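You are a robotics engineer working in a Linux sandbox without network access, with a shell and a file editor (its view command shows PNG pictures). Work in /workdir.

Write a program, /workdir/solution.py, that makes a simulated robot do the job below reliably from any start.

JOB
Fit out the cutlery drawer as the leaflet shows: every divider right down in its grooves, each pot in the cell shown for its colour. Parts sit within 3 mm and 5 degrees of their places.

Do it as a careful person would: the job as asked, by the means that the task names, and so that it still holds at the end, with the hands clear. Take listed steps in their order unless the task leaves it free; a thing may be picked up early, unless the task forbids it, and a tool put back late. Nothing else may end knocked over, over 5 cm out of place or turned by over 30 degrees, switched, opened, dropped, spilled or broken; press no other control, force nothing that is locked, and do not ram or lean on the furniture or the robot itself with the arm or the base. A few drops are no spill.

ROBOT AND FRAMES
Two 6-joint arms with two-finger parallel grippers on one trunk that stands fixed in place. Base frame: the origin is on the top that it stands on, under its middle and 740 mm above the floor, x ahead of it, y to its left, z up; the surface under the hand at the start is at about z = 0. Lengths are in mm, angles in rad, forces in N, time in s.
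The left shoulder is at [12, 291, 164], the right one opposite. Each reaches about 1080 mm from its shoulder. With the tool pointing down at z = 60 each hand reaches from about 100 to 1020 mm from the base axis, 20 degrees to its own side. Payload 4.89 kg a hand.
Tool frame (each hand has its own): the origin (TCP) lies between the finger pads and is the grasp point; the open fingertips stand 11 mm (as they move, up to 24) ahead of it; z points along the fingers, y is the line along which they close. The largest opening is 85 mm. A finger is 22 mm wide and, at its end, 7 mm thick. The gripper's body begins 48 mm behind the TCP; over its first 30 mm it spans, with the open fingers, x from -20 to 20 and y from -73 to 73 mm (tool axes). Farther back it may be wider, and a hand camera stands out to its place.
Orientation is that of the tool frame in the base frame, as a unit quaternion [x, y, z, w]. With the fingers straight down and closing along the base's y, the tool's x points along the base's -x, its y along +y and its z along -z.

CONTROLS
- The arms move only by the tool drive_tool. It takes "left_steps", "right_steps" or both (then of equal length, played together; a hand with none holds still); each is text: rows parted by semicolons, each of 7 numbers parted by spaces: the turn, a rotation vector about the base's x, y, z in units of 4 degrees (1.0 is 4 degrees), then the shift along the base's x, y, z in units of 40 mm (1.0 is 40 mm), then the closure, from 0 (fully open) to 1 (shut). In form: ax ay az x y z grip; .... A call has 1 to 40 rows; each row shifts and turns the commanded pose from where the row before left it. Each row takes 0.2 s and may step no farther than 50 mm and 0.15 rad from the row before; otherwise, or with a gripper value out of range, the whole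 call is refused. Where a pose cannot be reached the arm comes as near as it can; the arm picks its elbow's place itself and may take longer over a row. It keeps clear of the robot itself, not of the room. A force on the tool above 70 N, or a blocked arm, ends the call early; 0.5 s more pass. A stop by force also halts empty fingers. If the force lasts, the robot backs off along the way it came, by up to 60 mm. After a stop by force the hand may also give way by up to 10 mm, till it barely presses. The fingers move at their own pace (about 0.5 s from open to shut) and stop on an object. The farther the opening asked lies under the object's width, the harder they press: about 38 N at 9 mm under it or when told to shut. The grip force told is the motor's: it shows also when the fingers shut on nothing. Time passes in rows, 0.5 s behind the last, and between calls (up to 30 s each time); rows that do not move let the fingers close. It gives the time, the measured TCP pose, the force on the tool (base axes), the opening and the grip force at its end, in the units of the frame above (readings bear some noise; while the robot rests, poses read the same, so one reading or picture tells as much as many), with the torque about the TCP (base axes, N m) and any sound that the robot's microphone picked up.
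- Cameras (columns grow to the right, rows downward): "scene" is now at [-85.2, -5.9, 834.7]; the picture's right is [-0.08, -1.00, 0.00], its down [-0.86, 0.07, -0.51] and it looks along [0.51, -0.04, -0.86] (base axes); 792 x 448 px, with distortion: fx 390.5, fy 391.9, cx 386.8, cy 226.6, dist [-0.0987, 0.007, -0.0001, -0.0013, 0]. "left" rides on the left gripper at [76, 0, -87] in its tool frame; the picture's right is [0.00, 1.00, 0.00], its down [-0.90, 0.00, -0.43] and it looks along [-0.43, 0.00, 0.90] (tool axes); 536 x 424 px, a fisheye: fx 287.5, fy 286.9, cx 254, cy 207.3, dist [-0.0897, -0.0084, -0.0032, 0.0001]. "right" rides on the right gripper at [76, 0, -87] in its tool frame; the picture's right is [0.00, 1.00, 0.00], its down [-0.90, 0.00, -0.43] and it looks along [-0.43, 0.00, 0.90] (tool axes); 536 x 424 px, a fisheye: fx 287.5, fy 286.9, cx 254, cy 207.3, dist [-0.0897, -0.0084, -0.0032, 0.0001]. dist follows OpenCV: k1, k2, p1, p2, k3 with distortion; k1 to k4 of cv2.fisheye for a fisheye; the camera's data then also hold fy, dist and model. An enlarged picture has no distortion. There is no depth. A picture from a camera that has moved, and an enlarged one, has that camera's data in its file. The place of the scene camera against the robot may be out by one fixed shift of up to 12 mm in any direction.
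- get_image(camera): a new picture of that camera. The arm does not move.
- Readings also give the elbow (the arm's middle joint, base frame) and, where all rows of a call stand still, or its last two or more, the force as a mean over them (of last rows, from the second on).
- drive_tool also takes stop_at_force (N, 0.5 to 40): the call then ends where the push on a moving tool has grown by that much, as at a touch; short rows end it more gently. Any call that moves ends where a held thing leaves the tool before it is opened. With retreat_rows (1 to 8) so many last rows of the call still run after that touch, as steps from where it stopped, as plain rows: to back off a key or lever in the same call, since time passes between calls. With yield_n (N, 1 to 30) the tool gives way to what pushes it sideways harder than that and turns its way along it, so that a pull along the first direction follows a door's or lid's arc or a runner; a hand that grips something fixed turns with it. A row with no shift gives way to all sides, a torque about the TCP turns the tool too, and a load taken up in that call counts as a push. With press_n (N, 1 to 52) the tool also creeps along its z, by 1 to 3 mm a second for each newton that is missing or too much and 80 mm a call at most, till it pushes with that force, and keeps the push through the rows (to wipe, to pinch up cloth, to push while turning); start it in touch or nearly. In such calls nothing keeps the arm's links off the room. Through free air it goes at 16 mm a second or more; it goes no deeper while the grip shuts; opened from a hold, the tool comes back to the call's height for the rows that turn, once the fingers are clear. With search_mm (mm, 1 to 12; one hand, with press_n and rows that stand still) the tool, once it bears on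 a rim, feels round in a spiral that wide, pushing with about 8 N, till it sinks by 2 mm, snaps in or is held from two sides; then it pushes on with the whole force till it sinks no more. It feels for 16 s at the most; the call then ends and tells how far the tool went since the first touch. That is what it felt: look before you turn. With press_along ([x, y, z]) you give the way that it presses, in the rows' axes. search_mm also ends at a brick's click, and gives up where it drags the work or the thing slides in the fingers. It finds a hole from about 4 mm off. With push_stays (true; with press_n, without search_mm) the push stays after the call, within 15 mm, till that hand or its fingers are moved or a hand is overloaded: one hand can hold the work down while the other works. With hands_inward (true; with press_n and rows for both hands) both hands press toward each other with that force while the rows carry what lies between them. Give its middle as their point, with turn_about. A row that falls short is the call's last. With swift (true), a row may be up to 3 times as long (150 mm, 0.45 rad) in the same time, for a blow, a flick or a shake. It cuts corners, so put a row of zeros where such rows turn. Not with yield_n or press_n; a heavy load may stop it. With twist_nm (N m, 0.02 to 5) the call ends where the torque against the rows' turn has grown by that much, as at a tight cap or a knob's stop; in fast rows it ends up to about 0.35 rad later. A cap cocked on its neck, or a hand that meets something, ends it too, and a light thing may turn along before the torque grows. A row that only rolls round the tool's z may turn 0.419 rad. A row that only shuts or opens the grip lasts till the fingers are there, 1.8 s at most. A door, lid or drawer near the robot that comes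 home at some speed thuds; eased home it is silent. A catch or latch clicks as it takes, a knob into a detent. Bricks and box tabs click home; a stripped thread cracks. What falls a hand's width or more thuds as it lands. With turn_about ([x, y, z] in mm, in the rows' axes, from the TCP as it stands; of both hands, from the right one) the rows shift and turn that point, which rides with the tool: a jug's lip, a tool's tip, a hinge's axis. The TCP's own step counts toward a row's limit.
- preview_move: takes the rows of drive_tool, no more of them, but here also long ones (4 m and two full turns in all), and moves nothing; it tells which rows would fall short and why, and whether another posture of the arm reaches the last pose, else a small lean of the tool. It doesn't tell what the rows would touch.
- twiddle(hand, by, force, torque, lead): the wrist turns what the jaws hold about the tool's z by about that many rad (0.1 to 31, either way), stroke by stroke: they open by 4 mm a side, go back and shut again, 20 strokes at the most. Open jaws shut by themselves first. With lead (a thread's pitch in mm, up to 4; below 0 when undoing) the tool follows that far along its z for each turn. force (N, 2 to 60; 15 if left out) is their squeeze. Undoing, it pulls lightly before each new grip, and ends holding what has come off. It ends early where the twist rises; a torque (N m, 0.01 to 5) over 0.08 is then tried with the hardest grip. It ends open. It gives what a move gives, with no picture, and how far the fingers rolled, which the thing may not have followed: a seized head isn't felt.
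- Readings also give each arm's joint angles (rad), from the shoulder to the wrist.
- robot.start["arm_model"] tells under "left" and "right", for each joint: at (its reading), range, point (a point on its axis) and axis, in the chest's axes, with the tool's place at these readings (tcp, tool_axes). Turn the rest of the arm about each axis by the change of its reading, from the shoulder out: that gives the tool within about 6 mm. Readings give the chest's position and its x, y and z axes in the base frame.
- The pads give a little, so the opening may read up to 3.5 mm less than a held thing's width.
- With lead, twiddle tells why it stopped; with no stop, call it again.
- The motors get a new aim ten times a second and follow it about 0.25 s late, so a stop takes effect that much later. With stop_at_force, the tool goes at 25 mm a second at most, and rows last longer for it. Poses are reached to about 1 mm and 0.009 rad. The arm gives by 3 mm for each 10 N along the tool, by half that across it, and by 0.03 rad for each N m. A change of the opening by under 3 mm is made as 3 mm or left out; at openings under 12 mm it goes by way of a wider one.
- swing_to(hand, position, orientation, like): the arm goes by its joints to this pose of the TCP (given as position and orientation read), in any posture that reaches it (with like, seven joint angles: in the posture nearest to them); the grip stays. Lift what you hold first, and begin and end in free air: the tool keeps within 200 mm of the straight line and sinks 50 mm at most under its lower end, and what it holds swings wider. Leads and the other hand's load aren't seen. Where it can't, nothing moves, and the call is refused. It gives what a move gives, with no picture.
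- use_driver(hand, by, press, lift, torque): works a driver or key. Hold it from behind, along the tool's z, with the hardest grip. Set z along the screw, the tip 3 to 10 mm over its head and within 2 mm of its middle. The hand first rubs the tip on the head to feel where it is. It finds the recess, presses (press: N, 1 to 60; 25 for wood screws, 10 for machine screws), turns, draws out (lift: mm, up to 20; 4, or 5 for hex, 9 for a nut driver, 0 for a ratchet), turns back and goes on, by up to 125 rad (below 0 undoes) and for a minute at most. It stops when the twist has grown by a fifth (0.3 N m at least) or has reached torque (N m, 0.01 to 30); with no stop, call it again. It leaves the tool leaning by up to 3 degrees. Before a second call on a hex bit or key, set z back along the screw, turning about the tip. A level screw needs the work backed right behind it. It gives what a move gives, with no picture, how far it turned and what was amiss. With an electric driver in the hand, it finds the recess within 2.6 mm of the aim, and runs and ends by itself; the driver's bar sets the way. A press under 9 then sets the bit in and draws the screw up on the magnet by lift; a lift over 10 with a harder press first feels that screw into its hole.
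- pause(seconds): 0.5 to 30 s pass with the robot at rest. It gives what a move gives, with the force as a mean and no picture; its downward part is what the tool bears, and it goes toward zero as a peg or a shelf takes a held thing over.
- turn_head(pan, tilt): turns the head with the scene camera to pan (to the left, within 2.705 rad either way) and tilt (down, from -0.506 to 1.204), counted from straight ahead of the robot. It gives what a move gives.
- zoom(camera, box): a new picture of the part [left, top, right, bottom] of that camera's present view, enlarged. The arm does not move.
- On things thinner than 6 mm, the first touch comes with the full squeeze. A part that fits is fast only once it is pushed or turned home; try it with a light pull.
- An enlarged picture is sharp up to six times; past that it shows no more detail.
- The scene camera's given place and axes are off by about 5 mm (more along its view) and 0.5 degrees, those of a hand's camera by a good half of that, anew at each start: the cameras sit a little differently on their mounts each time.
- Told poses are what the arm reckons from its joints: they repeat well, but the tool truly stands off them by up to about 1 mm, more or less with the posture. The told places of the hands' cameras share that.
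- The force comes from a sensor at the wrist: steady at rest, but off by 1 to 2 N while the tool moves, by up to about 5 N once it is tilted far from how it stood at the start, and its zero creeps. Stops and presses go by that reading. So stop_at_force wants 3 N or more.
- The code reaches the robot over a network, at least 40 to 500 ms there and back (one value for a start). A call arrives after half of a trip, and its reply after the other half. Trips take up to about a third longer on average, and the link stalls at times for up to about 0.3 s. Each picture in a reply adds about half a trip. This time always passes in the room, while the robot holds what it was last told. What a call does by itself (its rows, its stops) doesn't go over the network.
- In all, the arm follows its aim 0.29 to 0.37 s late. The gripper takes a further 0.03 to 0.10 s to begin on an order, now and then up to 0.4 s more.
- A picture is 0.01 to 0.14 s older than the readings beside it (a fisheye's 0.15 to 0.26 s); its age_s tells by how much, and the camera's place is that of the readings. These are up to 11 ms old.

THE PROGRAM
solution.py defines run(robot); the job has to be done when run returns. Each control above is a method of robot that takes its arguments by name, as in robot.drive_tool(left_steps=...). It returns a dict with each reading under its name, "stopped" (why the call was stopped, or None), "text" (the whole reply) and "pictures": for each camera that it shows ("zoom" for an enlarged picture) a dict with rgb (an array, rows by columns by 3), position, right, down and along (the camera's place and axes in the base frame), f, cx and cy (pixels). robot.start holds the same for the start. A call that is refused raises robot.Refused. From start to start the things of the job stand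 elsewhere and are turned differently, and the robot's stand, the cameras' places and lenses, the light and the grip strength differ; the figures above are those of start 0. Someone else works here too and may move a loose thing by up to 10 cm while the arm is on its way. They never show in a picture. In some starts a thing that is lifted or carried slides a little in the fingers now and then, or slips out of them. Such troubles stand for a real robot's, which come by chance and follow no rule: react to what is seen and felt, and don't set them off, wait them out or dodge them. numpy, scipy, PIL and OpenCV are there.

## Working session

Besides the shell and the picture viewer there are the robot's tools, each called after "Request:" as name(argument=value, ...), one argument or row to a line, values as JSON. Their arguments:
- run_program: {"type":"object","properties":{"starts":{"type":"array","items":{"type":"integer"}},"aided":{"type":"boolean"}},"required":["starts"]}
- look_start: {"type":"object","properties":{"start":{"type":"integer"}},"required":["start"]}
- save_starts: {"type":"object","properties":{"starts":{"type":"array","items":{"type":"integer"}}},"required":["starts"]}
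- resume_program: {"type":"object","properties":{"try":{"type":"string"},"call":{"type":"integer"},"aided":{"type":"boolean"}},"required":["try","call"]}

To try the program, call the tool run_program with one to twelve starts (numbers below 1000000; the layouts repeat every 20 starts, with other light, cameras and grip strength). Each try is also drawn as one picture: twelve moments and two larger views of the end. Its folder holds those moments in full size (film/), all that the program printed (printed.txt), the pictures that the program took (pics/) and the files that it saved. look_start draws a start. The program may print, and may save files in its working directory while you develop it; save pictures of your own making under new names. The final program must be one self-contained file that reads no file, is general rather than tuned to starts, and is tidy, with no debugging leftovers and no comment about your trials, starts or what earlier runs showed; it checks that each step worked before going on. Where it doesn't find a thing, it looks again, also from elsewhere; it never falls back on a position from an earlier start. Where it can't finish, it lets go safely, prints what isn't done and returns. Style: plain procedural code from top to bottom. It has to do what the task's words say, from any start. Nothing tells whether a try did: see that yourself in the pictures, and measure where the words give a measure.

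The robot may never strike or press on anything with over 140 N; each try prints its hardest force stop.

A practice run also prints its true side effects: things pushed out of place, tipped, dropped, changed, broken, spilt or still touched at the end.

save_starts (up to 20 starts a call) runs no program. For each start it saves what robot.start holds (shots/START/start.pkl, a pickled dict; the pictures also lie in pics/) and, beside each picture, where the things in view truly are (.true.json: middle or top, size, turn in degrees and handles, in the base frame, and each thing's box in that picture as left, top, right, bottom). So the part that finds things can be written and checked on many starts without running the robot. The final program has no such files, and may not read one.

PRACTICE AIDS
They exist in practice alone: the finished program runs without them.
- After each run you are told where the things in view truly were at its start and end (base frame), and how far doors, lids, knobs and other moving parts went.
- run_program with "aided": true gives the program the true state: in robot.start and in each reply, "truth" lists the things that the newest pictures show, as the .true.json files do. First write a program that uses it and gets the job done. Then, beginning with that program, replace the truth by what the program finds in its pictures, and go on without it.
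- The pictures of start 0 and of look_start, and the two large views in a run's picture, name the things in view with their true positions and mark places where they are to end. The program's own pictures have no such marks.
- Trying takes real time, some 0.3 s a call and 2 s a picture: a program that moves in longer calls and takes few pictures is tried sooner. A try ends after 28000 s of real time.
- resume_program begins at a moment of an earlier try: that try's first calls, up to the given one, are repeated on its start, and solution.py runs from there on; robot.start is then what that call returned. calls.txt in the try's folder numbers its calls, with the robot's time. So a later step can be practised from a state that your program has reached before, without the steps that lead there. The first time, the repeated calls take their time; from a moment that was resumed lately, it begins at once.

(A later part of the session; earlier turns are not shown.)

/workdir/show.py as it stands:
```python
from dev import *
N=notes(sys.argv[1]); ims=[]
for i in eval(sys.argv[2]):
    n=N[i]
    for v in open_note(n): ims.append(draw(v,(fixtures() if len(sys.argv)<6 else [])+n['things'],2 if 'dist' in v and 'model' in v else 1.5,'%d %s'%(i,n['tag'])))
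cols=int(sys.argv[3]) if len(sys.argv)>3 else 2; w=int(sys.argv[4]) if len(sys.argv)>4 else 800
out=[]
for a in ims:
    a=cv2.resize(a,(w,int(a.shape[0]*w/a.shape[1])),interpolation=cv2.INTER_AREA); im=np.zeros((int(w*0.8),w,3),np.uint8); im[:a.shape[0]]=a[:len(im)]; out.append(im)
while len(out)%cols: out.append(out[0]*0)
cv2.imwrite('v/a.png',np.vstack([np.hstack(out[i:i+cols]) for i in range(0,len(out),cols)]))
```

Request:
run_program(
  starts=[26,29,31,40,41,42,43,44,45,46,47,48],
  aided=true,
)

```text
start 26: the program ran to its end; ended at 1006 s after 477 calls; force stops 0; side effects: none; picture: runs/021_start26/film.png
truly, at the start (base frame, mm): lengthwise divider middle [370.0, 105.0, 37.0], turned -90.0 degrees; lengthwise divider middle [370.0, 150.0, 37.0], turned -90.0 degrees; lengthwise divider middle [370.0, 195.0, 37.0], turned -90.0 degrees; cross divider middle [370.0, 240.0, 37.0], turned 0.0 degrees; short divider middle [260.0, -365.0, 37.0], turned -90.0 degrees; short divider middle [305.0, -365.0, 37.0], turned -90.0 degrees; short divider middle [350.0, -365.0, 37.0], turned -90.0 degrees; green pot middle [410.0, -365.0, 39.0], turned -90.0 degrees; white pot middle [488.0, -388.0, 39.0], turned 7.0 degrees; green pot middle [550.0, -465.0, 34.0], turned 95.0 degrees; white pot middle [410.0, -465.0, 39.0], turned -90.0 degrees; drawer box middle [366.0, -115.0, 52.0], turned -90.0 degrees; cutlery drawer leaflet middle [683.0, -109.0, 133.0], turned -91.0 degrees; drawer parts board middle [370.0, -115.0, 13.0], turned -90.0 degrees; orange t-shirt middle [672.0, -533.0, 44.0], its own corners (two of the hem, then the upper outer ends) [[680.0, -627.0, 3.0], [654.0, -523.0, 2.0], [801.0, -614.0, 12.0], [613.0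, -602.0, 1.0]], the middle of its top edge [704.0, -423.0, 5.0], 12% lying open
truly, at the end (base frame, mm): lengthwise divider middle [375.0, -37.0, 45.0], turned -90.0 degrees; lengthwise divider middle [375.0, -115.0, 45.0], turned -90.0 degrees; lengthwise divider middle [375.0, -193.0, 45.0], turned -90.0 degrees; cross divider middle [439.0, 124.0, 29.0], turned -30.0 degrees; short divider middle [260.0, -365.0, 37.0], turned -90.0 degrees; short divider middle [305.0, -365.0, 37.0], turned -90.0 degrees; short divider middle [350.0, -365.0, 37.0], turned -90.0 degrees; green pot middle [410.0, -365.0, 39.0], turned -90.0 degrees; white pot middle [488.0, -388.0, 39.0], turned 7.0 degrees; green pot middle [551.0, -465.0, 34.0], turned 95.0 degrees; white pot middle [410.0, -465.0, 39.0], turned -90.0 degrees; orange t-shirt middle [672.0, -533.0, 44.0], its own corners (two of the hem, then the upper outer ends) [[680.0, -627.0, 3.0], [654.0, -523.0, 2.0], [801.0, -614.0, 12.0], [613.0, -602.0, 1.0]], the middle of its top edge [704.0, -423.0, 5.0], 12% lying open
Trying again: a cross divider slipped out of the fingers.
Trying again: the fingers did not close on a cross divider.
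Trying again: a cross divider is no longer where it was seen.
Trying again: a cross divider is no longer where it was seen.
Trying again: the fingers did not close on a cross divider.
Trying again: the fingers did not close on a cross divider.
Not done: too many attempts failed in a row. Still to fit: cross divider, short divider, short divider, short divider, green pot, white pot, green pot, white pot.
end t=1006 calls 477 cpu 267 placed 3

start 29: the program ran to its end; ended at 830 s after 429 calls; force stops 0; side effects: none; picture: runs/021_start29/film.png
truly, at the start (base frame, mm): lengthwise divider middle [370.0, 255.0, 37.0], turned -90.0 degrees; lengthwise divider middle [370.0, 300.0, 37.0], turned -90.0 degrees; lengthwise divider middle [370.0, 345.0, 37.0], turned -90.0 degrees; cross divider middle [370.0, 390.0, 37.0], turned 0.0 degrees; short divider middle [260.0, -215.0, 37.0], turned -90.0 degrees; short divider middle [305.0, -215.0, 37.0], turned -90.0 degrees; short divider middle [350.0, -215.0, 37.0], turned -90.0 degrees; green pot middle [410.0, -215.0, 39.0], turned -90.0 degrees; white pot middle [495.0, -215.0, 39.0], turned -90.0 degrees; green pot middle [514.0, -389.0, 35.0], turned -49.0 degrees; white pot middle [400.0, -379.0, 36.0], turned 70.0 degrees; cutlery drawer leaflet middle [656.0, 37.0, 133.0], turned -89.0 degrees; orange t-shirt middle [672.0, -384.0, 44.0], its own corners (two of the hem, then the upper outer ends) [[680.0, -477.0, 3.0], [654.0, -373.0, 2.0], [801.0, -464.0, 12.0], [613.0, -452.0, 1.0]], the middle of its top edge [704.0, -273.0, 5.0], 12% lying open; drawer box middle [366.0, 35.0, 52.0], turned -90.0 degrees; drawer parts board middle [370.0, 35.0, 13.0], turned -90.0 degrees
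truly, at the end (base frame, mm): lengthwise divider middle [375.0, -42.0, 45.0], turned -90.0 degrees; lengthwise divider middle [375.0, 35.0, 45.0], turned -90.0 degrees; lengthwise divider middle [375.0, 112.0, 45.0], turned -90.0 degrees; cross divider middle [433.0, 35.0, 45.0], turned -90.0 degrees; short divider middle [335.0, -81.0, 45.0], turned -90.0 degrees; short divider middle [335.0, 152.0, 45.0], turned -90.0 degrees; short divider middle [335.0, -3.0, 45.0], turned -90.0 degrees; green pot middle [467.0, 151.0, 47.0], turned -90.0 degrees; white pot middle [466.0, 73.0, 47.0], turned -90.0 degrees; green pot middle [465.0, -5.0, 47.0], turned -90.0 degrees; white pot middle [465.0, -81.0, 47.0], turned 90.0 degrees; orange t-shirt middle [672.0, -384.0, 44.0], its own corners (two of the hem, then the upper outer ends) [[680.0, -477.0, 3.0], [654.0, -373.0, 2.0], [801.0, -464.0, 12.0], [613.0, -452.0, 1.0]], the middle of its top edge [704.0, -273.0, 5.0], 12% lying open
Trying again: the fingers did not close on a green pot.
Trying again: a green pot slipped out of the fingers.
The drawer is fitted out.
end t=829 calls 429 cpu 135 placed 11

start 31: the program ran to its end; ended at 651 s after 378 calls; force stops 0; side effects: none; picture: runs/021_start31/film.png
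truly, at the start (base frame, mm): lengthwise divider middle [370.0, 305.0, 37.0], turned -90.0 degrees; lengthwise divider middle [370.0, 350.0, 37.0], turned -90.0 degrees; lengthwise divider middle [370.0, 395.0, 37.0], turned -90.0 degrees; cross divider middle [370.0, 440.0, 37.0], turned 0.0 degrees; short divider middle [260.0, -165.0, 37.0], turned -90.0 degrees; short divider middle [305.0, -165.0, 37.0], turned -90.0 degrees; short divider middle [350.0, -165.0, 37.0], turned -90.0 degrees; green pot middle [410.0, -165.0, 39.0], turned -90.0 degrees; white pot middle [496.0, -205.0, 39.0], turned -144.0 degrees; green pot middle [517.0, -305.0, 39.0], turned -21.0 degrees; white pot middle [410.0, -345.0, 34.0], turned 109.0 degrees; cutlery drawer leaflet middle [675.0, 134.0, 133.0], turned -86.0 degrees; orange t-shirt middle [672.0, -334.0, 44.0], its own corners (two of the hem, then the upper outer ends) [[680.0, -427.0, 3.0], [654.0, -323.0, 2.0], [801.0, -414.0, 12.0], [613.0, -402.0, 1.0]], the middle of its top edge [704.0, -223.0, 5.0], 12% lying open; drawer box middle [366.0, 85.0, 52.0], turned -90.0 degrees; drawer parts board middle [370.0, 85.0, 13.0], turned -90.0 degrees
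truly, at the end (base frame, mm): lengthwise divider middle [375.0, 7.0, 45.0], turned -90.0 degrees; lengthwise divider middle [375.0, 162.0, 45.0], turned -90.0 degrees; lengthwise divider middle [375.0, 85.0, 45.0], turned -90.0 degrees; cross divider middle [433.0, 85.0, 45.0], turned -90.0 degrees; short divider middle [335.0, -31.0, 45.0], turned -90.0 degrees; short divider middle [335.0, 46.0, 45.0], turned -90.0 degrees; short divider middle [335.0, 201.0, 45.0], turned -90.0 degrees; green pot middle [466.0, 202.0, 47.0], turned -90.0 degrees; white pot middle [465.0, 123.0, 47.0], turned -90.0 degrees; green pot middle [466.0, 45.0, 47.0], turned -89.0 degrees; white pot middle [467.0, -32.0, 47.0], turned 89.0 degrees
The drawer is fitted out.
end t=651 calls 378 cpu 108 placed 11

start 40: the program ran to its end; ended at 747 s after 398 calls; force stops 0; side effects: none; picture: runs/021_start40/film.png
truly, at the start (base frame, mm): lengthwise divider middle [370.0, 205.0, 37.0], turned -90.0 degrees; lengthwise divider middle [370.0, 250.0, 37.0], turned -90.0 degrees; lengthwise divider middle [370.0, 295.0, 37.0], turned -90.0 degrees; cross divider middle [370.0, 340.0, 37.0], turned 0.0 degrees; short divider middle [260.0, -265.0, 37.0], turned -90.0 degrees; short divider middle [305.0, -265.0, 37.0], turned -90.0 degrees; short divider middle [350.0, -265.0, 37.0], turned -90.0 degrees; green pot middle [417.0, -282.0, 39.0], turned 99.0 degrees; white pot middle [495.0, -265.0, 39.0], turned -90.0 degrees; green pot middle [468.0, -455.0, 33.0], turned -33.0 degrees; white pot middle [410.0, -365.0, 39.0], turned -90.0 degrees; orange t-shirt middle [672.0, -433.0, 44.0], its own corners (two of the hem, then the upper outer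 ends) [[680.0, -527.0, 3.0], [654.0, -423.0, 2.0], [801.0, -514.0, 12.0], [613.0, -502.0, 1.0]], the middle of its top edge [704.0, -323.0, 5.0], 12% lying open; cutlery drawer leaflet middle [654.0, 116.0, 133.0], turned -91.0 degrees; drawer box middle [366.0, -15.0, 52.0], turned -90.0 degrees; drawer parts board middle [370.0, -15.0, 13.0], turned -90.0 degrees
truly, at the end (base frame, mm): lengthwise divider middle [375.0, -15.0, 45.0], turned -90.0 degrees; lengthwise divider middle [375.0, -93.0, 45.0], turned -90.0 degrees; lengthwise divider middle [375.0, 62.0, 45.0], turned -90.0 degrees; cross divider middle [433.0, -16.0, 45.0], turned 90.0 degrees; short divider middle [335.0, -54.0, 45.0], turned -90.0 degrees; short divider middle [335.0, 101.0, 45.0], turned -90.0 degrees; short divider middle [335.0, -131.0, 45.0], turned -90.0 degrees; green pot middle [465.0, -54.0, 47.0], turned 90.0 degrees; white pot middle [466.0, -132.0, 47.0], turned -90.0 degrees; green pot middle [466.0, 100.0, 47.0], turned -90.0 degrees; white pot middle [467.0, 24.0, 47.0], turned -90.0 degrees; orange t-shirt middle [672.0, -433.0, 44.0], its own corners (two of the hem, then the upper outer ends) [[680.0, -527.0, 3.0], [654.0, -423.0, 2.0], [801.0, -514.0, 12.0], [613.0, -502.0, 1.0]], the middle of its top edge [704.0, -323.0, 5.0], 12% lying open
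Trying again: the fingers did not close on a green pot.
The drawer is fitted out.
end t=747 calls 398 cpu 117 placed 11

start 41: the program ran to its end; ended at 738 s after 369 calls; force stops 0; side effects: none; picture: runs/021_start41/film.png
truly, at the start (base frame, mm): lengthwise divider middle [370.0, 205.0, 37.0], turned -90.0 degrees; lengthwise divider middle [370.0, 250.0, 37.0], turned -90.0 degrees; lengthwise divider middle [370.0, 295.0, 37.0], turned -90.0 degrees; cross divider middle [370.0, 340.0, 37.0], turned 0.0 degrees; short divider middle [260.0, -265.0, 37.0], turned -90.0 degrees; short divider middle [305.0, -265.0, 37.0], turned -90.0 degrees; short divider middle [350.0, -265.0, 37.0], turned -90.0 degrees; green pot middle [410.0, -265.0, 39.0], turned -90.0 degrees; white pot middle [495.0, -265.0, 39.0], turned -90.0 degrees; green pot middle [514.0, -460.0, 27.0], turned 95.0 degrees; white pot middle [443.0, -339.0, 39.0], turned 178.0 degrees; cutlery drawer leaflet middle [700.0, 70.0, 133.0], turned -95.0 degrees; orange t-shirt middle [672.0, -433.0, 44.0], its own corners (two of the hem, then the upper outer ends) [[680.0, -527.0, 3.0], [654.0, -423.0, 2.0], [801.0, -514.0, 12.0], [613.0, -502.0, 1.0]], the middle of its top edge [704.0, -323.0, 5.0], 12% lying open; drawer box middle [366.0, -15.0, 52.0], turned -90.0 degrees; drawer parts board middle [370.0, -15.0, 13.0], turned -90.0 degrees
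truly, at the end (base frame, mm): lengthwise divider middle [375.0, -15.0, 45.0], turned -90.0 degrees; lengthwise divider middle [375.0, -93.0, 45.0], turned -90.0 degrees; lengthwise divider middle [375.0, 62.0, 45.0], turned -90.0 degrees; cross divider middle [433.0, -15.0, 45.0], turned 90.0 degrees; short divider middle [335.0, -131.0, 45.0], turned -90.0 degrees; short divider middle [335.0, 101.0, 45.0], turned -90.0 degrees; short divider middle [335.0, -53.0, 45.0], turned -90.0 degrees; green pot middle [467.0, -53.0, 47.0], turned -90.0 degrees; white pot middle [466.0, 24.0, 47.0], turned -91.0 degrees; green pot middle [466.0, 102.0, 47.0], turned 90.0 degrees; white pot middle [466.0, -131.0, 47.0], turned 90.0 degrees; orange t-shirt middle [672.0, -433.0, 44.0], its own corners (two of the hem, then the upper outer ends) [[680.0, -527.0, 3.0], [654.0, -423.0, 2.0], [801.0, -514.0, 12.0], [613.0, -502.0, 1.0]], the middle of its top edge [704.0, -323.0, 5.0], 12% lying open
The drawer is fitted out.
end t=738 calls 369 cpu 112 placed 11

start 42: the program ran to its end; ended at 782 s after 399 calls; force stops 0; side effects: none; picture: runs/021_start42/film.png
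truly, at the start (base frame, mm): lengthwise divider middle [370.0, 305.0, 37.0], turned -90.0 degrees; lengthwise divider middle [370.0, 350.0, 37.0], turned -90.0 degrees; lengthwise divider middle [370.0, 395.0, 37.0], turned -90.0 degrees; cross divider middle [370.0, 440.0, 37.0], turned 0.0 degrees; short divider middle [260.0, -165.0, 37.0], turned -90.0 degrees; short divider middle [305.0, -165.0, 37.0], turned -90.0 degrees; short divider middle [350.0, -165.0, 37.0], turned -90.0 degrees; green pot middle [410.0, -165.0, 39.0], turned -90.0 degrees; white pot middle [545.0, -188.0, 35.0], turned 0.0 degrees; green pot middle [440.0, -359.0, 27.0], turned -120.0 degrees; white pot middle [410.0, -265.0, 39.0], turned -90.0 degrees; cutlery drawer leaflet middle [654.0, 188.0, 133.0], turned -92.0 degrees; orange t-shirt middle [672.0, -334.0, 44.0], its own corners (two of the hem, then the upper outer ends) [[680.0, -427.0, 3.0], [654.0, -323.0, 2.0], [801.0, -414.0, 12.0], [613.0, -402.0, 1.0]], the middle of its top edge [704.0, -223.0, 5.0], 12% lying open
truly, at the end (base frame, mm): lengthwise divider middle [375.0, 162.0, 45.0], turned -90.0 degrees; lengthwise divider middle [375.0, 7.0, 45.0], turned -90.0 degrees; lengthwise divider middle [375.0, 85.0, 45.0], turned -90.0 degrees; cross divider middle [433.0, 84.0, 45.0], turned 90.0 degrees; short divider middle [335.0, -32.0, 45.0], turned -90.0 degrees; short divider middle [335.0, 45.0, 45.0], turned -90.0 degrees; short divider middle [335.0, 201.0, 45.0], turned -90.0 degrees; green pot middle [467.0, 47.0, 47.0], turned -90.0 degrees; white pot middle [465.0, -31.0, 47.0], turned -91.0 degrees; green pot middle [466.0, 200.0, 47.0], turned -90.0 degrees; white pot middle [466.0, 124.0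, 47.0], turned -90.0 degrees
Trying again: a white pot slipped out of the fingers.
The drawer is fitted out.
end t=782 calls 399 cpu 123 placed 11

start 43: the program ran to its end; ended at 769 s after 389 calls; force stops 0; side effects: none; picture: runs/021_start43/film.png
truly, at the start (base frame, mm): lengthwise divider middle [320.0, 205.0, 37.0], turned -90.0 degrees; lengthwise divider middle [320.0, 250.0, 37.0], turned -90.0 degrees; lengthwise divider middle [320.0, 295.0, 37.0], turned -90.0 degrees; cross divider middle [320.0, 340.0, 37.0], turned 0.0 degrees; short divider middle [210.0, -265.0, 37.0], turned -90.0 degrees; short divider middle [255.0, -265.0, 37.0], turned -90.0 degrees; short divider middle [300.0, -265.0, 37.0], turned -90.0 degrees; green pot middle [360.0, -265.0, 39.0], turned -90.0 degrees; white pot middle [445.0, -265.0, 39.0], turned -90.0 degrees; green pot middle [478.0, -361.0, 39.0], turned 177.0 degrees; white pot middle [389.0, -455.0, 27.0], turned -73.0 degrees; orange t-shirt middle [622.0, -433.0, 44.0], its own corners (two of the hem, then the upper outer ends) [[630.0, -527.0, 3.0], [604.0, -423.0, 2.0], [751.0, -514.0, 12.0], [563.0, -502.0, 1.0]], the middle of its top edge [654.0, -323.0, 5.0], 12% lying open; cutlery drawer leaflet middle [641.0, 64.0, 133.0], turned -93.0 degrees; drawer box middle [316.0, -15.0, 52.0], turned -90.0 degrees; drawer parts board middle [320.0, -15.0, 13.0], turned -90.0 degrees
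truly, at the end (base frame, mm): lengthwise divider middle [325.0, -15.0, 45.0], turned -90.0 degrees; lengthwise divider middle [325.0, -93.0, 45.0], turned -90.0 degrees; lengthwise divider middle [325.0, 62.0, 45.0], turned -90.0 degrees; cross divider middle [383.0, -15.0, 45.0], turned 90.0 degrees; short divider middle [285.0, -132.0, 45.0], turned -90.0 degrees; short divider middle [285.0, 101.0, 45.0], turned -90.0 degrees; short divider middle [285.0, -54.0, 45.0], turned -90.0 degrees; green pot middle [417.0, 102.0, 47.0], turned -91.0 degrees; white pot middle [416.0, -131.0, 47.0], turned -91.0 degrees; green pot middle [417.0, -54.0, 47.0], turned 90.0 degrees; white pot middle [417.0, 25.0, 47.0], turned -90.0 degrees; orange t-shirt middle [622.0, -433.0, 44.0], its own corners (two of the hem, then the upper outer ends) [[630.0, -527.0, 3.0], [604.0, -423.0, 2.0], [751.0, -514.0, 12.0], [563.0, -502.0, 1.0]], the middle of its top edge [654.0, -323.0, 5.0], 12% lying open
The drawer is fitted out.
end t=769 calls 389 cpu 112 placed 11

start 44: the program ran to its end; ended at 496 s after 209 calls; force stops 3, the hardest at 70 N; side effects: none; picture: runs/021_start44/film.png
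truly, at the start (base frame, mm): lengthwise divider middle [370.0, 305.0, 37.0], turned -90.0 degrees; lengthwise divider middle [370.0, 350.0, 37.0], turned -90.0 degrees; lengthwise divider middle [370.0, 395.0, 37.0], turned -90.0 degrees; cross divider middle [370.0, 440.0, 37.0], turned 0.0 degrees; short divider middle [260.0, -165.0, 37.0], turned -90.0 degrees; short divider middle [305.0, -165.0, 37.0], turned -90.0 degrees; short divider middle [350.0, -165.0, 37.0], turned -90.0 degrees; green pot middle [410.0, -165.0, 39.0], turned -90.0 degrees; white pot middle [501.0, -178.0, 39.0], turned -112.0 degrees; green pot middle [522.0, -285.0, 39.0], turned -38.0 degrees; white pot middle [395.0, -332.0, 36.0], turned 54.0 degrees; cutlery drawer leaflet middle [670.0, 202.0, 133.0], turned -88.0 degrees; orange t-shirt middle [672.0, -333.0, 44.0], its own corners (two of the hem, then the upper outer ends) [[680.0, -427.0, 3.0], [654.0, -323.0, 2.0], [801.0, -414.0, 12.0], [613.0, -402.0, 1.0]], the middle of its top edge [704.0, -223.0, 5.0], 12% lying open; drawer box middle [366.0, 85.0, 52.0], turned -90.0 degrees; drawer parts board middle [370.0, 85.0, 13.0], turned -90.0 degrees
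truly, at the end (base frame, mm): lengthwise divider middle [374.0, 7.0, 45.0], turned -90.0 degrees; lengthwise divider middle [370.0, 350.0, 37.0], turned -90.0 degrees; lengthwise divider middle [370.0, 371.0, 37.0], turned -90.0 degrees; cross divider middle [370.0, 440.0, 37.0], turned 0.0 degrees; short divider middle [260.0, -165.0, 37.0], turned -90.0 degrees; short divider middle [305.0, -165.0, 37.0], turned -90.0 degrees; short divider middle [350.0, -165.0, 37.0], turned -90.0 degrees; green pot middle [410.0, -165.0, 39.0], turned -90.0 degrees; white pot middle [501.0, -178.0, 39.0], turned -112.0 degrees; green pot middle [522.0, -285.0, 39.0], turned -38.0 degrees; white pot middle [395.0, -332.0, 36.0], turned 54.0 degrees
Trying again: a lengthwise divider slipped out of the fingers.
Trying again: the fingers met something beside a lengthwise divider.
Trying again: the fingers met something beside a lengthwise divider.
Trying again: the fingers met something beside a lengthwise divider.
Trying again: the fingers met something beside a lengthwise divider.
Trying again: the fingers met something beside a lengthwise divider.
Trying again: the fingers met something beside a lengthwise divider.
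Not done: too many attempts failed in a row. Still to fit: lengthwise divider, lengthwise divider, cross divider, short divider, short divider, short divider, green pot, white pot, green pot, white pot.
end t=496 calls 209 cpu 171 placed 1

start 45: the program ran to its end; ended at 677 s after 374 calls; force stops 0; side effects: none; picture: runs/021_start45/film.png
truly, at the start (base frame, mm): lengthwise divider middle [370.0, 255.0, 37.0], turned -90.0 degrees; lengthwise divider middle [370.0, 300.0, 37.0], turned -90.0 degrees; lengthwise divider middle [370.0, 345.0, 37.0], turned -90.0 degrees; cross divider middle [370.0, 390.0, 37.0], turned 0.0 degrees; short divider middle [260.0, -215.0, 37.0], turned -90.0 degrees; short divider middle [305.0, -215.0, 37.0], turned -90.0 degrees; short divider middle [350.0, -215.0, 37.0], turned -90.0 degrees; green pot middle [410.0, -215.0, 39.0], turned -90.0 degrees; white pot middle [528.0, -235.0, 39.0], turned -160.0 degrees; green pot middle [496.0, -414.0, 27.0], turned 131.0 degrees; white pot middle [402.0, -385.0, 35.0], turned -111.0 degrees; cutlery drawer leaflet middle [674.0, 62.0, 133.0], turned -94.0 degrees; orange t-shirt middle [672.0, -383.0, 44.0], its own corners (two of the hem, then the upper outer ends) [[680.0, -477.0, 3.0], [654.0, -373.0, 2.0], [801.0, -464.0, 12.0], [613.0, -452.0, 1.0]], the middle of its top edge [704.0, -273.0, 5.0], 12% lying open; drawer box middle [366.0, 35.0, 52.0], turned -90.0 degrees; drawer parts board middle [370.0, 35.0, 13.0], turned -90.0 degrees
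truly, at the end (base frame, mm): lengthwise divider middle [375.0, 35.0, 45.0], turned -90.0 degrees; lengthwise divider middle [375.0, 112.0, 45.0], turned -90.0 degrees; lengthwise divider middle [375.0, -42.0, 45.0], turned -90.0 degrees; cross divider middle [433.0, 35.0, 45.0], turned 90.0 degrees; short divider middle [335.0, -81.0, 45.0], turned -90.0 degrees; short divider middle [336.0, -3.0, 45.0], turned -90.0 degrees; short divider middle [335.0, 151.0, 45.0], turned -90.0 degrees; green pot middle [467.0, -5.0, 47.0], turned -90.0 degrees; white pot middle [466.0, -80.0, 47.0], turned -90.0 degrees; green pot middle [467.0, 150.0, 47.0], turned 90.0 degrees; white pot middle [465.0, 73.0, 47.0], turned -90.0 degrees; orange t-shirt middle [672.0, -383.0, 44.0], its own corners (two of the hem, then the upper outer ends) [[680.0, -477.0, 3.0], [654.0, -373.0, 2.0], [801.0, -464.0, 12.0], [613.0, -452.0, 1.0]], the middle of its top edge [704.0, -273.0, 5.0], 12% lying open
The drawer is fitted out.
end t=676 calls 374 cpu 107 placed 11

start 46: the program ran to its end; ended at 713 s after 377 calls; force stops 0; side effects: none; picture: runs/021_start46/film.png
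truly, at the start (base frame, mm): lengthwise divider middle [370.0, 105.0, 37.0], turned -90.0 degrees; lengthwise divider middle [370.0, 150.0, 37.0], turned -90.0 degrees; lengthwise divider middle [370.0, 195.0, 37.0], turned -90.0 degrees; cross divider middle [370.0, 240.0, 37.0], turned 0.0 degrees; short divider middle [260.0, -365.0, 37.0], turned -90.0 degrees; short divider middle [305.0, -365.0, 37.0], turned -90.0 degrees; short divider middle [350.0, -365.0, 37.0], turned -90.0 degrees; green pot middle [410.0, -365.0, 39.0], turned -90.0 degrees; white pot middle [488.0, -388.0, 39.0], turned 7.0 degrees; green pot middle [550.0, -465.0, 34.0], turned 95.0 degrees; white pot middle [410.0, -465.0, 39.0], turned -90.0 degrees; drawer box middle [366.0, -115.0, 52.0], turned -90.0 degrees; drawer parts board middle [370.0, -115.0, 13.0], turned -90.0 degrees; cutlery drawer leaflet middle [683.0, -109.0, 133.0], turned -91.0 degrees
truly, at the end (base frame, mm): lengthwise divider middle [375.0, -193.0, 45.0], turned -90.0 degrees; lengthwise divider middle [375.0, -38.0, 45.0], turned -90.0 degrees; lengthwise divider middle [375.0, -115.0, 45.0], turned -90.0 degrees; cross divider middle [433.0, -115.0, 45.0], turned -90.0 degrees; short divider middle [335.0, -231.0, 45.0], turned -90.0 degrees; short divider middle [335.0, 1.0, 45.0], turned -90.0 degrees; short divider middle [335.0, -154.0, 45.0], turned -90.0 degrees; green pot middle [466.0, -154.0, 47.0], turned -89.0 degrees; white pot middle [465.0, -231.0, 47.0], turned 90.0 degrees; green pot middle [466.0, 2.0, 47.0], turned 89.0 degrees; white pot middle [465.0, -76.0, 47.0], turned -90.0 degrees; orange t-shirt middle [669.0, -531.0, 40.0], its own corners (two of the hem, then the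 upper outer ends) [[680.0, -627.0, 3.0], [654.0, -523.0, 2.0], [806.0, -605.0, 13.0], [613.0, -602.0, 1.0]], the middle of its top edge [703.0, -421.0, 3.0], 12% lying open
The drawer is fitted out.
end t=712 calls 377 cpu 112 placed 11

start 47: the program ran to its end; ended at 680 s after 376 calls; force stops 0; side effects: none; picture: runs/021_start47/film.png
truly, at the start (base frame, mm): lengthwise divider middle [320.0, 205.0, 37.0], turned -90.0 degrees; lengthwise divider middle [320.0, 250.0, 37.0], turned -90.0 degrees; lengthwise divider middle [320.0, 295.0, 37.0], turned -90.0 degrees; cross divider middle [320.0, 340.0, 37.0], turned 0.0 degrees; short divider middle [210.0, -265.0, 37.0], turned -90.0 degrees; short divider middle [255.0, -265.0, 37.0], turned -90.0 degrees; short divider middle [300.0, -265.0, 37.0], turned -90.0 degrees; green pot middle [360.0, -265.0, 39.0], turned -90.0 degrees; white pot middle [440.0, -339.0, 39.0], turned -1.0 degrees; green pot middle [480.0, -438.0, 35.0], turned 65.0 degrees; white pot middle [379.0, -450.0, 33.0], turned 129.0 degrees; cutlery drawer leaflet middle [632.0, 102.0, 133.0], turned -88.0 degrees; drawer box middle [316.0, -15.0, 52.0], turned -90.0 degrees; drawer parts board middle [320.0, -15.0, 13.0], turned -90.0 degrees; orange t-shirt middle [622.0, -434.0, 44.0], its own corners (two of the hem, then the upper outer ends) [[630.0, -527.0, 3.0], [604.0, -423.0, 2.0], [751.0, -514.0, 12.0], [563.0, -502.0, 1.0]], the middle of its top edge [654.0, -323.0, 5.0], 12% lying open
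truly, at the end (base frame, mm): lengthwise divider middle [325.0, -93.0, 45.0], turned -90.0 degrees; lengthwise divider middle [325.0, -15.0, 45.0], turned -90.0 degrees; lengthwise divider middle [325.0, 62.0, 45.0], turned -90.0 degrees; cross divider middle [383.0, -15.0, 45.0], turned 90.0 degrees; short divider middle [285.0, -131.0, 45.0], turned -90.0 degrees; short divider middle [285.0, -54.0, 45.0], turned -90.0 degrees; short divider middle [285.0, 101.0, 45.0], turned -90.0 degrees; green pot middle [415.0, 101.0, 47.0], turned -90.0 degrees; white pot middle [416.0, -130.0, 47.0], turned -90.0 degrees; green pot middle [416.0, -54.0, 47.0], turned 89.0 degrees; white pot middle [418.0, 22.0, 47.0], turned 90.0 degrees; orange t-shirt middle [622.0, -434.0, 44.0], its own corners (two of the hem, then the upper outer ends) [[630.0, -527.0, 3.0], [604.0, -423.0, 2.0], [751.0, -514.0, 12.0], [563.0, -502.0, 1.0]], the middle of its top edge [654.0, -323.0, 5.0], 12% lying open
The drawer is fitted out.
end t=680 calls 376 cpu 110 placed 11

start 48: the program ran to its end; ended at 648 s after 378 calls; force stops 0; side effects: none; picture: runs/021_start48/film.png
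truly, at the start (base frame, mm): lengthwise divider middle [370.0, 205.0, 37.0], turned -90.0 degrees; lengthwise divider middle [370.0, 250.0, 37.0], turned -90.0 degrees; lengthwise divider middle [370.0, 295.0, 37.0], turned -90.0 degrees; cross divider middle [370.0, 340.0, 37.0], turned 0.0 degrees; short divider middle [260.0, -265.0, 37.0], turned -90.0 degrees; short divider middle [305.0, -265.0, 37.0], turned -90.0 degrees; short divider middle [350.0, -265.0, 37.0], turned -90.0 degrees; green pot middle [410.0, -265.0, 39.0], turned -90.0 degrees; white pot middle [521.0, -285.0, 39.0], turned -31.0 degrees; green pot middle [486.0, -450.0, 27.0], turned -1.0 degrees; white pot middle [410.0, -365.0, 39.0], turned -90.0 degrees; orange t-shirt middle [672.0, -434.0, 44.0], its own corners (two of the hem, then the upper outer ends) [[680.0, -527.0, 3.0], [654.0, -423.0, 2.0], [801.0, -514.0, 12.0], [613.0, -502.0, 1.0]], the middle of its top edge [704.0, -323.0, 5.0], 12% lying open; cutlery drawer leaflet middle [675.0, 4.0, 133.0], turned -93.0 degrees; drawer box middle [366.0, -15.0, 52.0], turned -90.0 degrees; drawer parts board middle [370.0, -15.0, 13.0], turned -90.0 degrees
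truly, at the end (base frame, mm): lengthwise divider middle [375.0, -15.0, 45.0], turned -90.0 degrees; lengthwise divider middle [375.0, -93.0, 45.0], turned -90.0 degrees; lengthwise divider middle [375.0, 62.0, 45.0], turned -90.0 degrees; cross divider middle [433.0, -16.0, 45.0], turned 90.0 degrees; short divider middle [335.0, -132.0, 45.0], turned -90.0 degrees; short divider middle [335.0, -53.0, 45.0], turned -90.0 degrees; short divider middle [335.0, 101.0, 45.0], turned -90.0 degrees; green pot middle [466.0, 102.0, 47.0], turned -90.0 degrees; white pot middle [467.0, -131.0, 47.0], turned -90.0 degrees; green pot middle [466.0, -54.0, 47.0], turned 89.0 degrees; white pot middle [466.0, 24.0, 47.0], turned -90.0 degrees; orange t-shirt middle [672.0, -434.0, 44.0], its own corners (two of the hem, then the upper outer ends) [[680.0, -527.0, 3.0], [654.0, -423.0, 2.0], [801.0, -514.0, 12.0], [613.0, -502.0, 1.0]], the middle of its top edge [704.0, -323.0, 5.0], 12% lying open
The drawer is fitted out.
end t=648 calls 378 cpu 110 placed 11
```

```bash
cd /workdir && python summ.py 021
```

```text
021_start26 low  | min close 0.40 held 0.74 slid 7:length[1, 0, -9, 0, 0, 0]
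       ! 155 297.0 left [397.7, 37.5, 165.3] 0.0 stopped in row 9 (left hand): the held thing left the tool []
    [30] mishap t=297 call 156 cpu 59: a cross divider slipped out of the fingers
    [38] mishap t=443 call 221 cpu 103: the fingers did not close on a cross divider
    [46] mishap t=578 call 282 cpu 145: a cross divider is no longer where it was seen
    [52] grip t=700 call 338 cpu 188: 20.9 20 [-30.     0.   -18.98   0.     0.     0.  ]
    [54] mishap t=715 call 343 cpu 188: a cross divider is no longer where it was seen
    [62] mishap t=855 call 409 cpu 226: the fingers did not close on a cross divider
    [70] mishap t=997 call 475 cpu 267: the fingers did not close on a cross divider
021_start29 low 58:3.0 97:27.2 | min close 0.64 held 0.60 slid 15:length[1, 0, -6, 0, 0, 0] 95:white[1, 0, 4, 0, -1, 0] 105:green[0, -1, 0, -4, -1, 0]
    [67] mishap t=534 call 274 cpu 84: the fingers did not close on a green pot
       ! 317 615.3 right [393.4, -266.1, 92.0] 49.6 stopped in row 4 (right hand): the held thing left the tool []
    [80] mishap t=615 call 318 cpu 101: a green pot slipped out of the fingers
    [118] seated t=800 call 423 cpu 130: 0.75 0.82 0.89 green pot [-1.15  0.49  1.01  0.86 -2.95  0.64]
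021_start31 low 85:27.0 | min close 0.64 held 0.60 slid 40:short[5, 0, 1, 0, 0, 0] 48:short[6, 0, 1, 0, 0, 0]
021_start40 low  | min close 0.61 held 0.58 slid 7:length[-1, -1, -5, 0, 0, 0]
    [81] mishap t=607 call 325 cpu 92: the fingers did not close on a green pot
021_start41 low  | min close 0.62 held 0.56
021_start42 low 33:24.3 102:13.2 | min close 0.64 held 0.57 slid 15:length[-1, 0, -14, 0, 0, 0] 100:white[-3, 0, -9, 0, 1, 0]
       ! 275 540.6 right [408.9, -265.6, 91.0] 50.0 stopped in row 5 (right hand): the held thing left the tool []
    [67] mishap t=541 call 276 cpu 85: a white pot slipped out of the fingers
    [113] seated t=752 call 393 cpu 119: 0.80 0.87 0.93 green pot [-1.28  1.41  0.49  0.71 -2.74  0.74]
021_start43 low 42:53.6 | min close 0.62 held 0.53
021_start44 low  | min close 0.81 held 0.75
       ! 53 133.9 left [371.3, 312.4, 164.9] 0.0 stopped in row 4 (left hand): the held thing left the tool ['heard: thud']
    [6] mishap t=134 call 54 cpu 45: a lengthwise divider slipped out of the fingers
    [16] grip t=230 call 99 cpu 74: 12.5 20 [  0.     0.   -18.98   0.     0.     0.  ]
       ! 105 241.7 left [370.1, 349.3, 80.0] 20.1 stopped in row 9 (left hand): the force on the tool passed its limit at 70 N (the readings are from after the stop) []
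    [18] mishap t=243 call 107 cpu 75: the fingers met something beside a lengthwise divider
    [20] grip t=261 call 119 cpu 94: 13.1 20 [  0.     0.   -18.98   0.     0.     0.  ]
    [22] mishap t=292 call 127 cpu 94: the fingers met something beside a lengthwise divider
    [24] grip t=310 call 139 cpu 112: 12.9 20 [  0.     0.   -18.98   0.     0.     0.  ]
    [26] mishap t=341 call 147 cpu 113: the fingers met something beside a lengthwise divider
    [28] grip t=359 call 159 cpu 134: 12.8 20 [  0.     0.   -18.98   0.     0.     0.  ]
    [30] mishap t=393 call 167 cpu 134: the fingers met something beside a lengthwise divider
    [32] grip t=410 call 179 cpu 152: 12.6 20 [  0.     0.   -18.98   0.     0.     0.  ]
       ! 185 439.6 left [370.4, 348.7, 80.0] 19.7 stopped in row 9 (left hand): the force on the tool passed its limit at 70 N (the readings are from after the stop) []
    [34] mishap t=441 call 187 cpu 152: the fingers met something beside a lengthwise divider
021_start45 low  | min close 0.59 held 0.62
021_start46 low  | min close 0.67 held 0.61
021_start47 low  | min close 0.61 held 0.53
021_start48 low 33:52.7 | min close 0.57 held 0.56
```

```bash
cd /workdir && grep -A30 -m1 ' ! ' runs/021_start26/log.txt | cut -c1-170; grep -A22 -m1 ' ! ' runs/021_start44/log.txt | cut -c1-250
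```

```text
   ! 155 297.0 left [397.7, 37.5, 165.3] 0.0 stopped in row 9 (left hand): the held thing left the tool; the commanded pose is now the measured one []
[30] mishap t=297 call 156 cpu 59: a cross divider slipped out of the fingers
[31] survey t=312 call 166 cpu 67:
      cross  [ 509.  -115.3   36.9] yaw -92.0 tilt 0.0 support 0.49 colour 0.84 merit 0.49 err [  70.  -239.3    7.9] true yaw -30.0 tilt 88
      cross  [438.1 122.2  37.2] yaw -32.5 tilt 0.1 support 0.33 colour 0.91 merit 0.33 err [-0.9 -1.8  8.2] true yaw -30.0 tilt 88
      cross  [470.8 132.5  37.1] yaw -33.1 tilt 0.2 support 0.30 colour 0.82 merit 0.30 err [31.8  8.5  8.1] true yaw -30.0 tilt 88
[32] survey t=334 call 176 cpu 77:
      cross  [367.  290.   36.9] yaw 179.9 tilt 0.3 support 0.40 colour 0.85 merit 0.40 err [-72.  166.    7.9] true yaw -30.0 tilt 88
      cross  [542.9  42.7  36.9] yaw -27.2 tilt 0.1 support 0.36 colour 0.73 merit 0.36 err [103.9 -81.3   7.9] true yaw -30.0 tilt 88
      cross  [426.4 145.   37.3] yaw -28.5 tilt 0.1 support 0.23 colour 0.83 merit 0.23 err [-12.6  21.    8.3] true yaw -30.0 tilt 88
[33] survey t=356 call 186 cpu 86:
      cross  [533.3 139.4  37.3] yaw -90.2 tilt 0.6 support 0.40 colour 0.84 merit 0.40 err [94.3 15.4  8.3] true yaw -30.0 tilt 88
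      cross  [370.8 290.   37.1] yaw 179.8 tilt 0.2 support 0.28 colour 0.65 merit 0.26 err [-68.2 166.    8.1] true yaw -30.0 tilt 88
[34] survey t=388 call 198 cpu 94:
      cross  [ 414.5 -287.    36.9] yaw -0.0 tilt 0.0 support 0.39 colour 0.80 merit 0.39 err [ -24.5 -411.     7.9] true yaw -30.0 tilt 88
      cross  [ 515.3 -124.3   36.8] yaw -90.0 tilt 0.0 support 0.36 colour 0.79 merit 0.36 err [  76.3 -248.3    7.8] true yaw -30.0 tilt 88
      cross  [525.2 -77.6  37. ] yaw -90.6 tilt 0.0 support 0.30 colour 0.84 merit 0.30 err [  86.2 -201.6    8. ] true yaw -30.0 tilt 88
[35] survey t=420 call 210 cpu 103:
      cross  [204.9  81.9  37.2] yaw -90.3 tilt 0.5 support 0.55 colour 0.80 merit 0.55 err [-234.1  -42.1    8.2] true yaw -30.0 tilt 88
      cross  [425.8  96.1  37.1] yaw -29.9 tilt 0.3 support 0.34 colour 0.80 merit 0.34 err [-13.2 -27.9   8.1] true yaw -30.0 tilt 88
      cross  [413.4 124.1  37.1] yaw -28.3 tilt 0.0 support 0.33 colour 0.84 merit 0.33 err [-25.6   0.1   8.1] true yaw -30.0 tilt 88
      cross  [444.4 133.7  37.1] yaw -26.9 tilt 0.1 support 0.27 colour 0.81 merit 0.27 err [5.4 9.7 8.1] true yaw -30.0 tilt 88
      cross  [255.  255.2  37. ] yaw -93.2 tilt 0.0 support 0.22 colour 0.81 merit 0.22 err [-184.   131.2    8. ] true yaw -30.0 tilt 88
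[36] grip t=420 call 211 cpu 103: -0.1 28 [  30.      0.    -18.98   -0.     -0.   -180.  ]
      cross  [204.9  81.9  37.2] yaw -90.3 tilt 0.5 support 0.55 colour 0.80 merit 0.55 err [-234.1  -42.1    8.2] true yaw -30.0 tilt 88
[37] close look t=434 call 215 cpu 103: 0.8344379282866914
      cross  [203.9  76.   37.2] yaw -90.2 tilt 0.5 support 0.49 err [-235.1  -48.     8.2] true yaw -30.0 tilt 88
[38] mishap t=443 call 221 cpu 103: the fingers did not close on a cross divider
[39] survey t=458 call 232 cpu 112:
      cross  [204.2 -60.8  36.7] yaw -90.1 tilt 0.0 support 0.45 colour 0.79 merit 0.45 err [-234.8 -184.8    7.7] true yaw -30.0 tilt 88
      cross  [420.  113.1  37.2] yaw -29.5 tilt 0.1 support 0.42 colour 0.89 merit 0.42 err [-19.  -10.9   8.2] true yaw -30.0 tilt 88
   ! 53 133.9 left [371.3, 312.4, 164.9] 0.0 stopped in row 4 (left hand): the held thing left the tool; the commanded pose is now the measured one ['heard: thud']
[6] mishap t=134 call 54 cpu 45: a lengthwise divider slipped out of the fingers
[7] survey t=150 call 64 cpu 66:
      length [370.  349.6  37.4] yaw -0.2 tilt 0.2 support 0.78 colour 0.94 merit 0.78 err [ 0.  -0.4  0.4] true yaw -90.0 tilt 0
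      length [369.8 304.6  37.5] yaw -0.2 tilt 0.1 support 0.78 colour 0.94 merit 0.78 err [-0.2 -0.4  0.5] true yaw -90.0 tilt 0
      cross  [370.4 439.6  36.9] yaw 179.8 tilt 0.2 support 0.75 colour 0.83 merit 0.75 err [ 0.4 -0.4 -0.1] true yaw 0.0 tilt 0
      length [370.3 369.6  37.3] yaw -0.4 tilt 0.0 support 0.69 colour 0.89 merit 0.69 err [ 0.3 -0.4  0.3] true yaw -90.0 tilt 0
      length [388.2 359.5  37.4] yaw 179.7 tilt 0.1 support 0.59 colour 0.92 merit 0.59 err [18.2  9.5  0.4] true yaw -90.0 tilt 0
      length [388.2 430.1  37.1] yaw -0.1 tilt 1.0 support 0.47 colour 0.95 merit 0.47 err [18.2 60.1  0.1] true yaw -90.0 tilt 0
[8] grip t=150 call 65 cpu 69: -2.0 28 [  0.     0.   -18.98   0.     0.     0.  ]
      length [369.8 304.6  37.5] yaw -0.2 tilt 0.1 support 0.78 colour 0.94 merit 0.78 err [-0.2 -0.4  0.5] true yaw -90.0 tilt 0
[9] close look t=182 call 69 cpu 69: 0.8823774213186737
      length [369.6 304.5  37.5] yaw -0.2 tilt 0.1 support 0.83 err [-0.4 -0.5  0.5] true yaw -90.0 tilt 0
[10] drawer seen t=203 call 82 cpu 71: [0.79, 0.75, 0.71] [ 0.05 -0.12  0.13 -0.01 -0.01 -0.03] [-0.06 -0.38  0.12 -0.03  0.   -0.03] [-0.11 -0.24 -0.69 -0.07 -0.02  0.11]
[11] held t=203 call 82 cpu 71: [0.75, 0.86, 0.65] [ 0.74  0.07  0.94  0.06 -0.13 -0.05]
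      length [374.6   6.9 124. ] yaw -0.3 tilt 0.4 support 0.75 err [-0.4 -0.1 -0. ] true yaw -90.0 tilt 0
[12] settled t=213 call 88 cpu 71: [ 0.15 -0.07  0.    0.19 -0.14  0.1 ]
[13] lowered t=216 call 89 cpu 71: 0.3 [-0.05  0.33 -0.    0.08 -0.14 -0.01] [0.0, 0.3, 0.1] [0.0, -0.05, 0.01]
[14] seated t=222 call 96 cpu 73: 0.84 0.85 0.88 lengthwise divider [-0.32  0.01 -0.4   0.47 -0.01 -0.04]
[15] inspect t=222 call 96 cpu 73: [-0.32  0.01 -0.4   0.47 -0.01 -0.04]
      length [374.2   7.2  44.6] yaw -0.2 tilt 0.5 support 0.85 err [ 0.2  0.2 -0.4] true yaw -90.0 tilt 0
[16] grip t=230 call 99 cpu 74: 12.5 20 [  0.     0.   -18.98   0.     0.     0.  ]
      length [370.  349.6  37.4] yaw -0.2 tilt 0.2 support 0.78 colour 0.94 merit 0.78 err [ 0.  -0.4  0.4] true yaw -90.0 tilt 0
```

```bash
cd /workdir && python show.py 021_start26 "[31]" 3 640 x && cp v/a.png v/b.png && python show.py 021_start44 "[7]" 3 640 x && python -c "
import cv2,numpy as np
cv2.imwrite('v/a.png',np.vstack([cv2.imread('v/b.png'),cv2.imread('v/a.png')]))"; sed -n '100,108p;180,187p' runs/021_start44/calls.txt; grep -A3 -E '^\[(17|18|21|33)\]' runs/021_start44/log.txt | cut -c1-160
```

```text
100 235.3 s drive_tool
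101 236.4 s drive_tool
102 237.8 s drive_tool
103 237.9 s get_image
104 239.4 s drive_tool
105 241.7 s drive_tool
106 243.1 s drive_tool
107 243.2 s get_image
108 245.0 s drive_tool
180 432.9 s drive_tool
181 434.1 s drive_tool
182 435.6 s drive_tool
183 435.7 s get_image
184 437.3 s drive_tool
185 439.6 s drive_tool
186 441.1 s drive_tool
187 441.1 s get_image
[17] close look t=238 call 103 cpu 75: 0.9007714215387291
      length [369.9 349.6  37.4] yaw -0.3 tilt 0.2 support 0.81 err [-0.1 -0.4  0.4] true yaw -90.0 tilt 0
   ! 105 241.7 left [370.1, 349.3, 80.0] 20.1 stopped in row 9 (left hand): the force on the tool passed its limit at 70 N (the readings are from after the stop
[18] mishap t=243 call 107 cpu 75: the fingers met something beside a lengthwise divider
[19] survey t=261 call 118 cpu 92:
      length [370.1 349.5  37.2] yaw -0.2 tilt 0.1 support 0.70 colour 0.94 merit 0.70 err [ 0.1 -0.5  0.2] true yaw -90.0 tilt 0
      cross  [370.4 439.3  37. ] yaw 179.8 tilt 0.2 support 0.70 colour 0.85 merit 0.70 err [ 0.4 -0.7  0. ] true yaw 0.0 tilt 0
--
[21] close look t=287 call 123 cpu 94: 0.9057597309655073
      length [370.3 349.6  37.2] yaw -0.2 tilt 0.1 support 0.82 err [ 0.3 -0.4  0.2] true yaw -90.0 tilt 0
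[22] mishap t=292 call 127 cpu 94: the fingers met something beside a lengthwise divider
[23] survey t=310 call 138 cpu 111:
--
[33] close look t=436 call 183 cpu 152: 0.9070331552604429
      length [370.1 349.3  37.1] yaw -0.2 tilt 0.2 support 0.82 err [ 0.1 -0.7  0.1] true yaw -90.0 tilt 0
   ! 185 439.6 left [370.4, 348.7, 80.0] 19.7 stopped in row 9 (left hand): the force on the tool passed its limit at 70 N (the readings are from after the stop
[34] mishap t=441 call 187 cpu 152: the fingers met something beside a lengthwise divider
```

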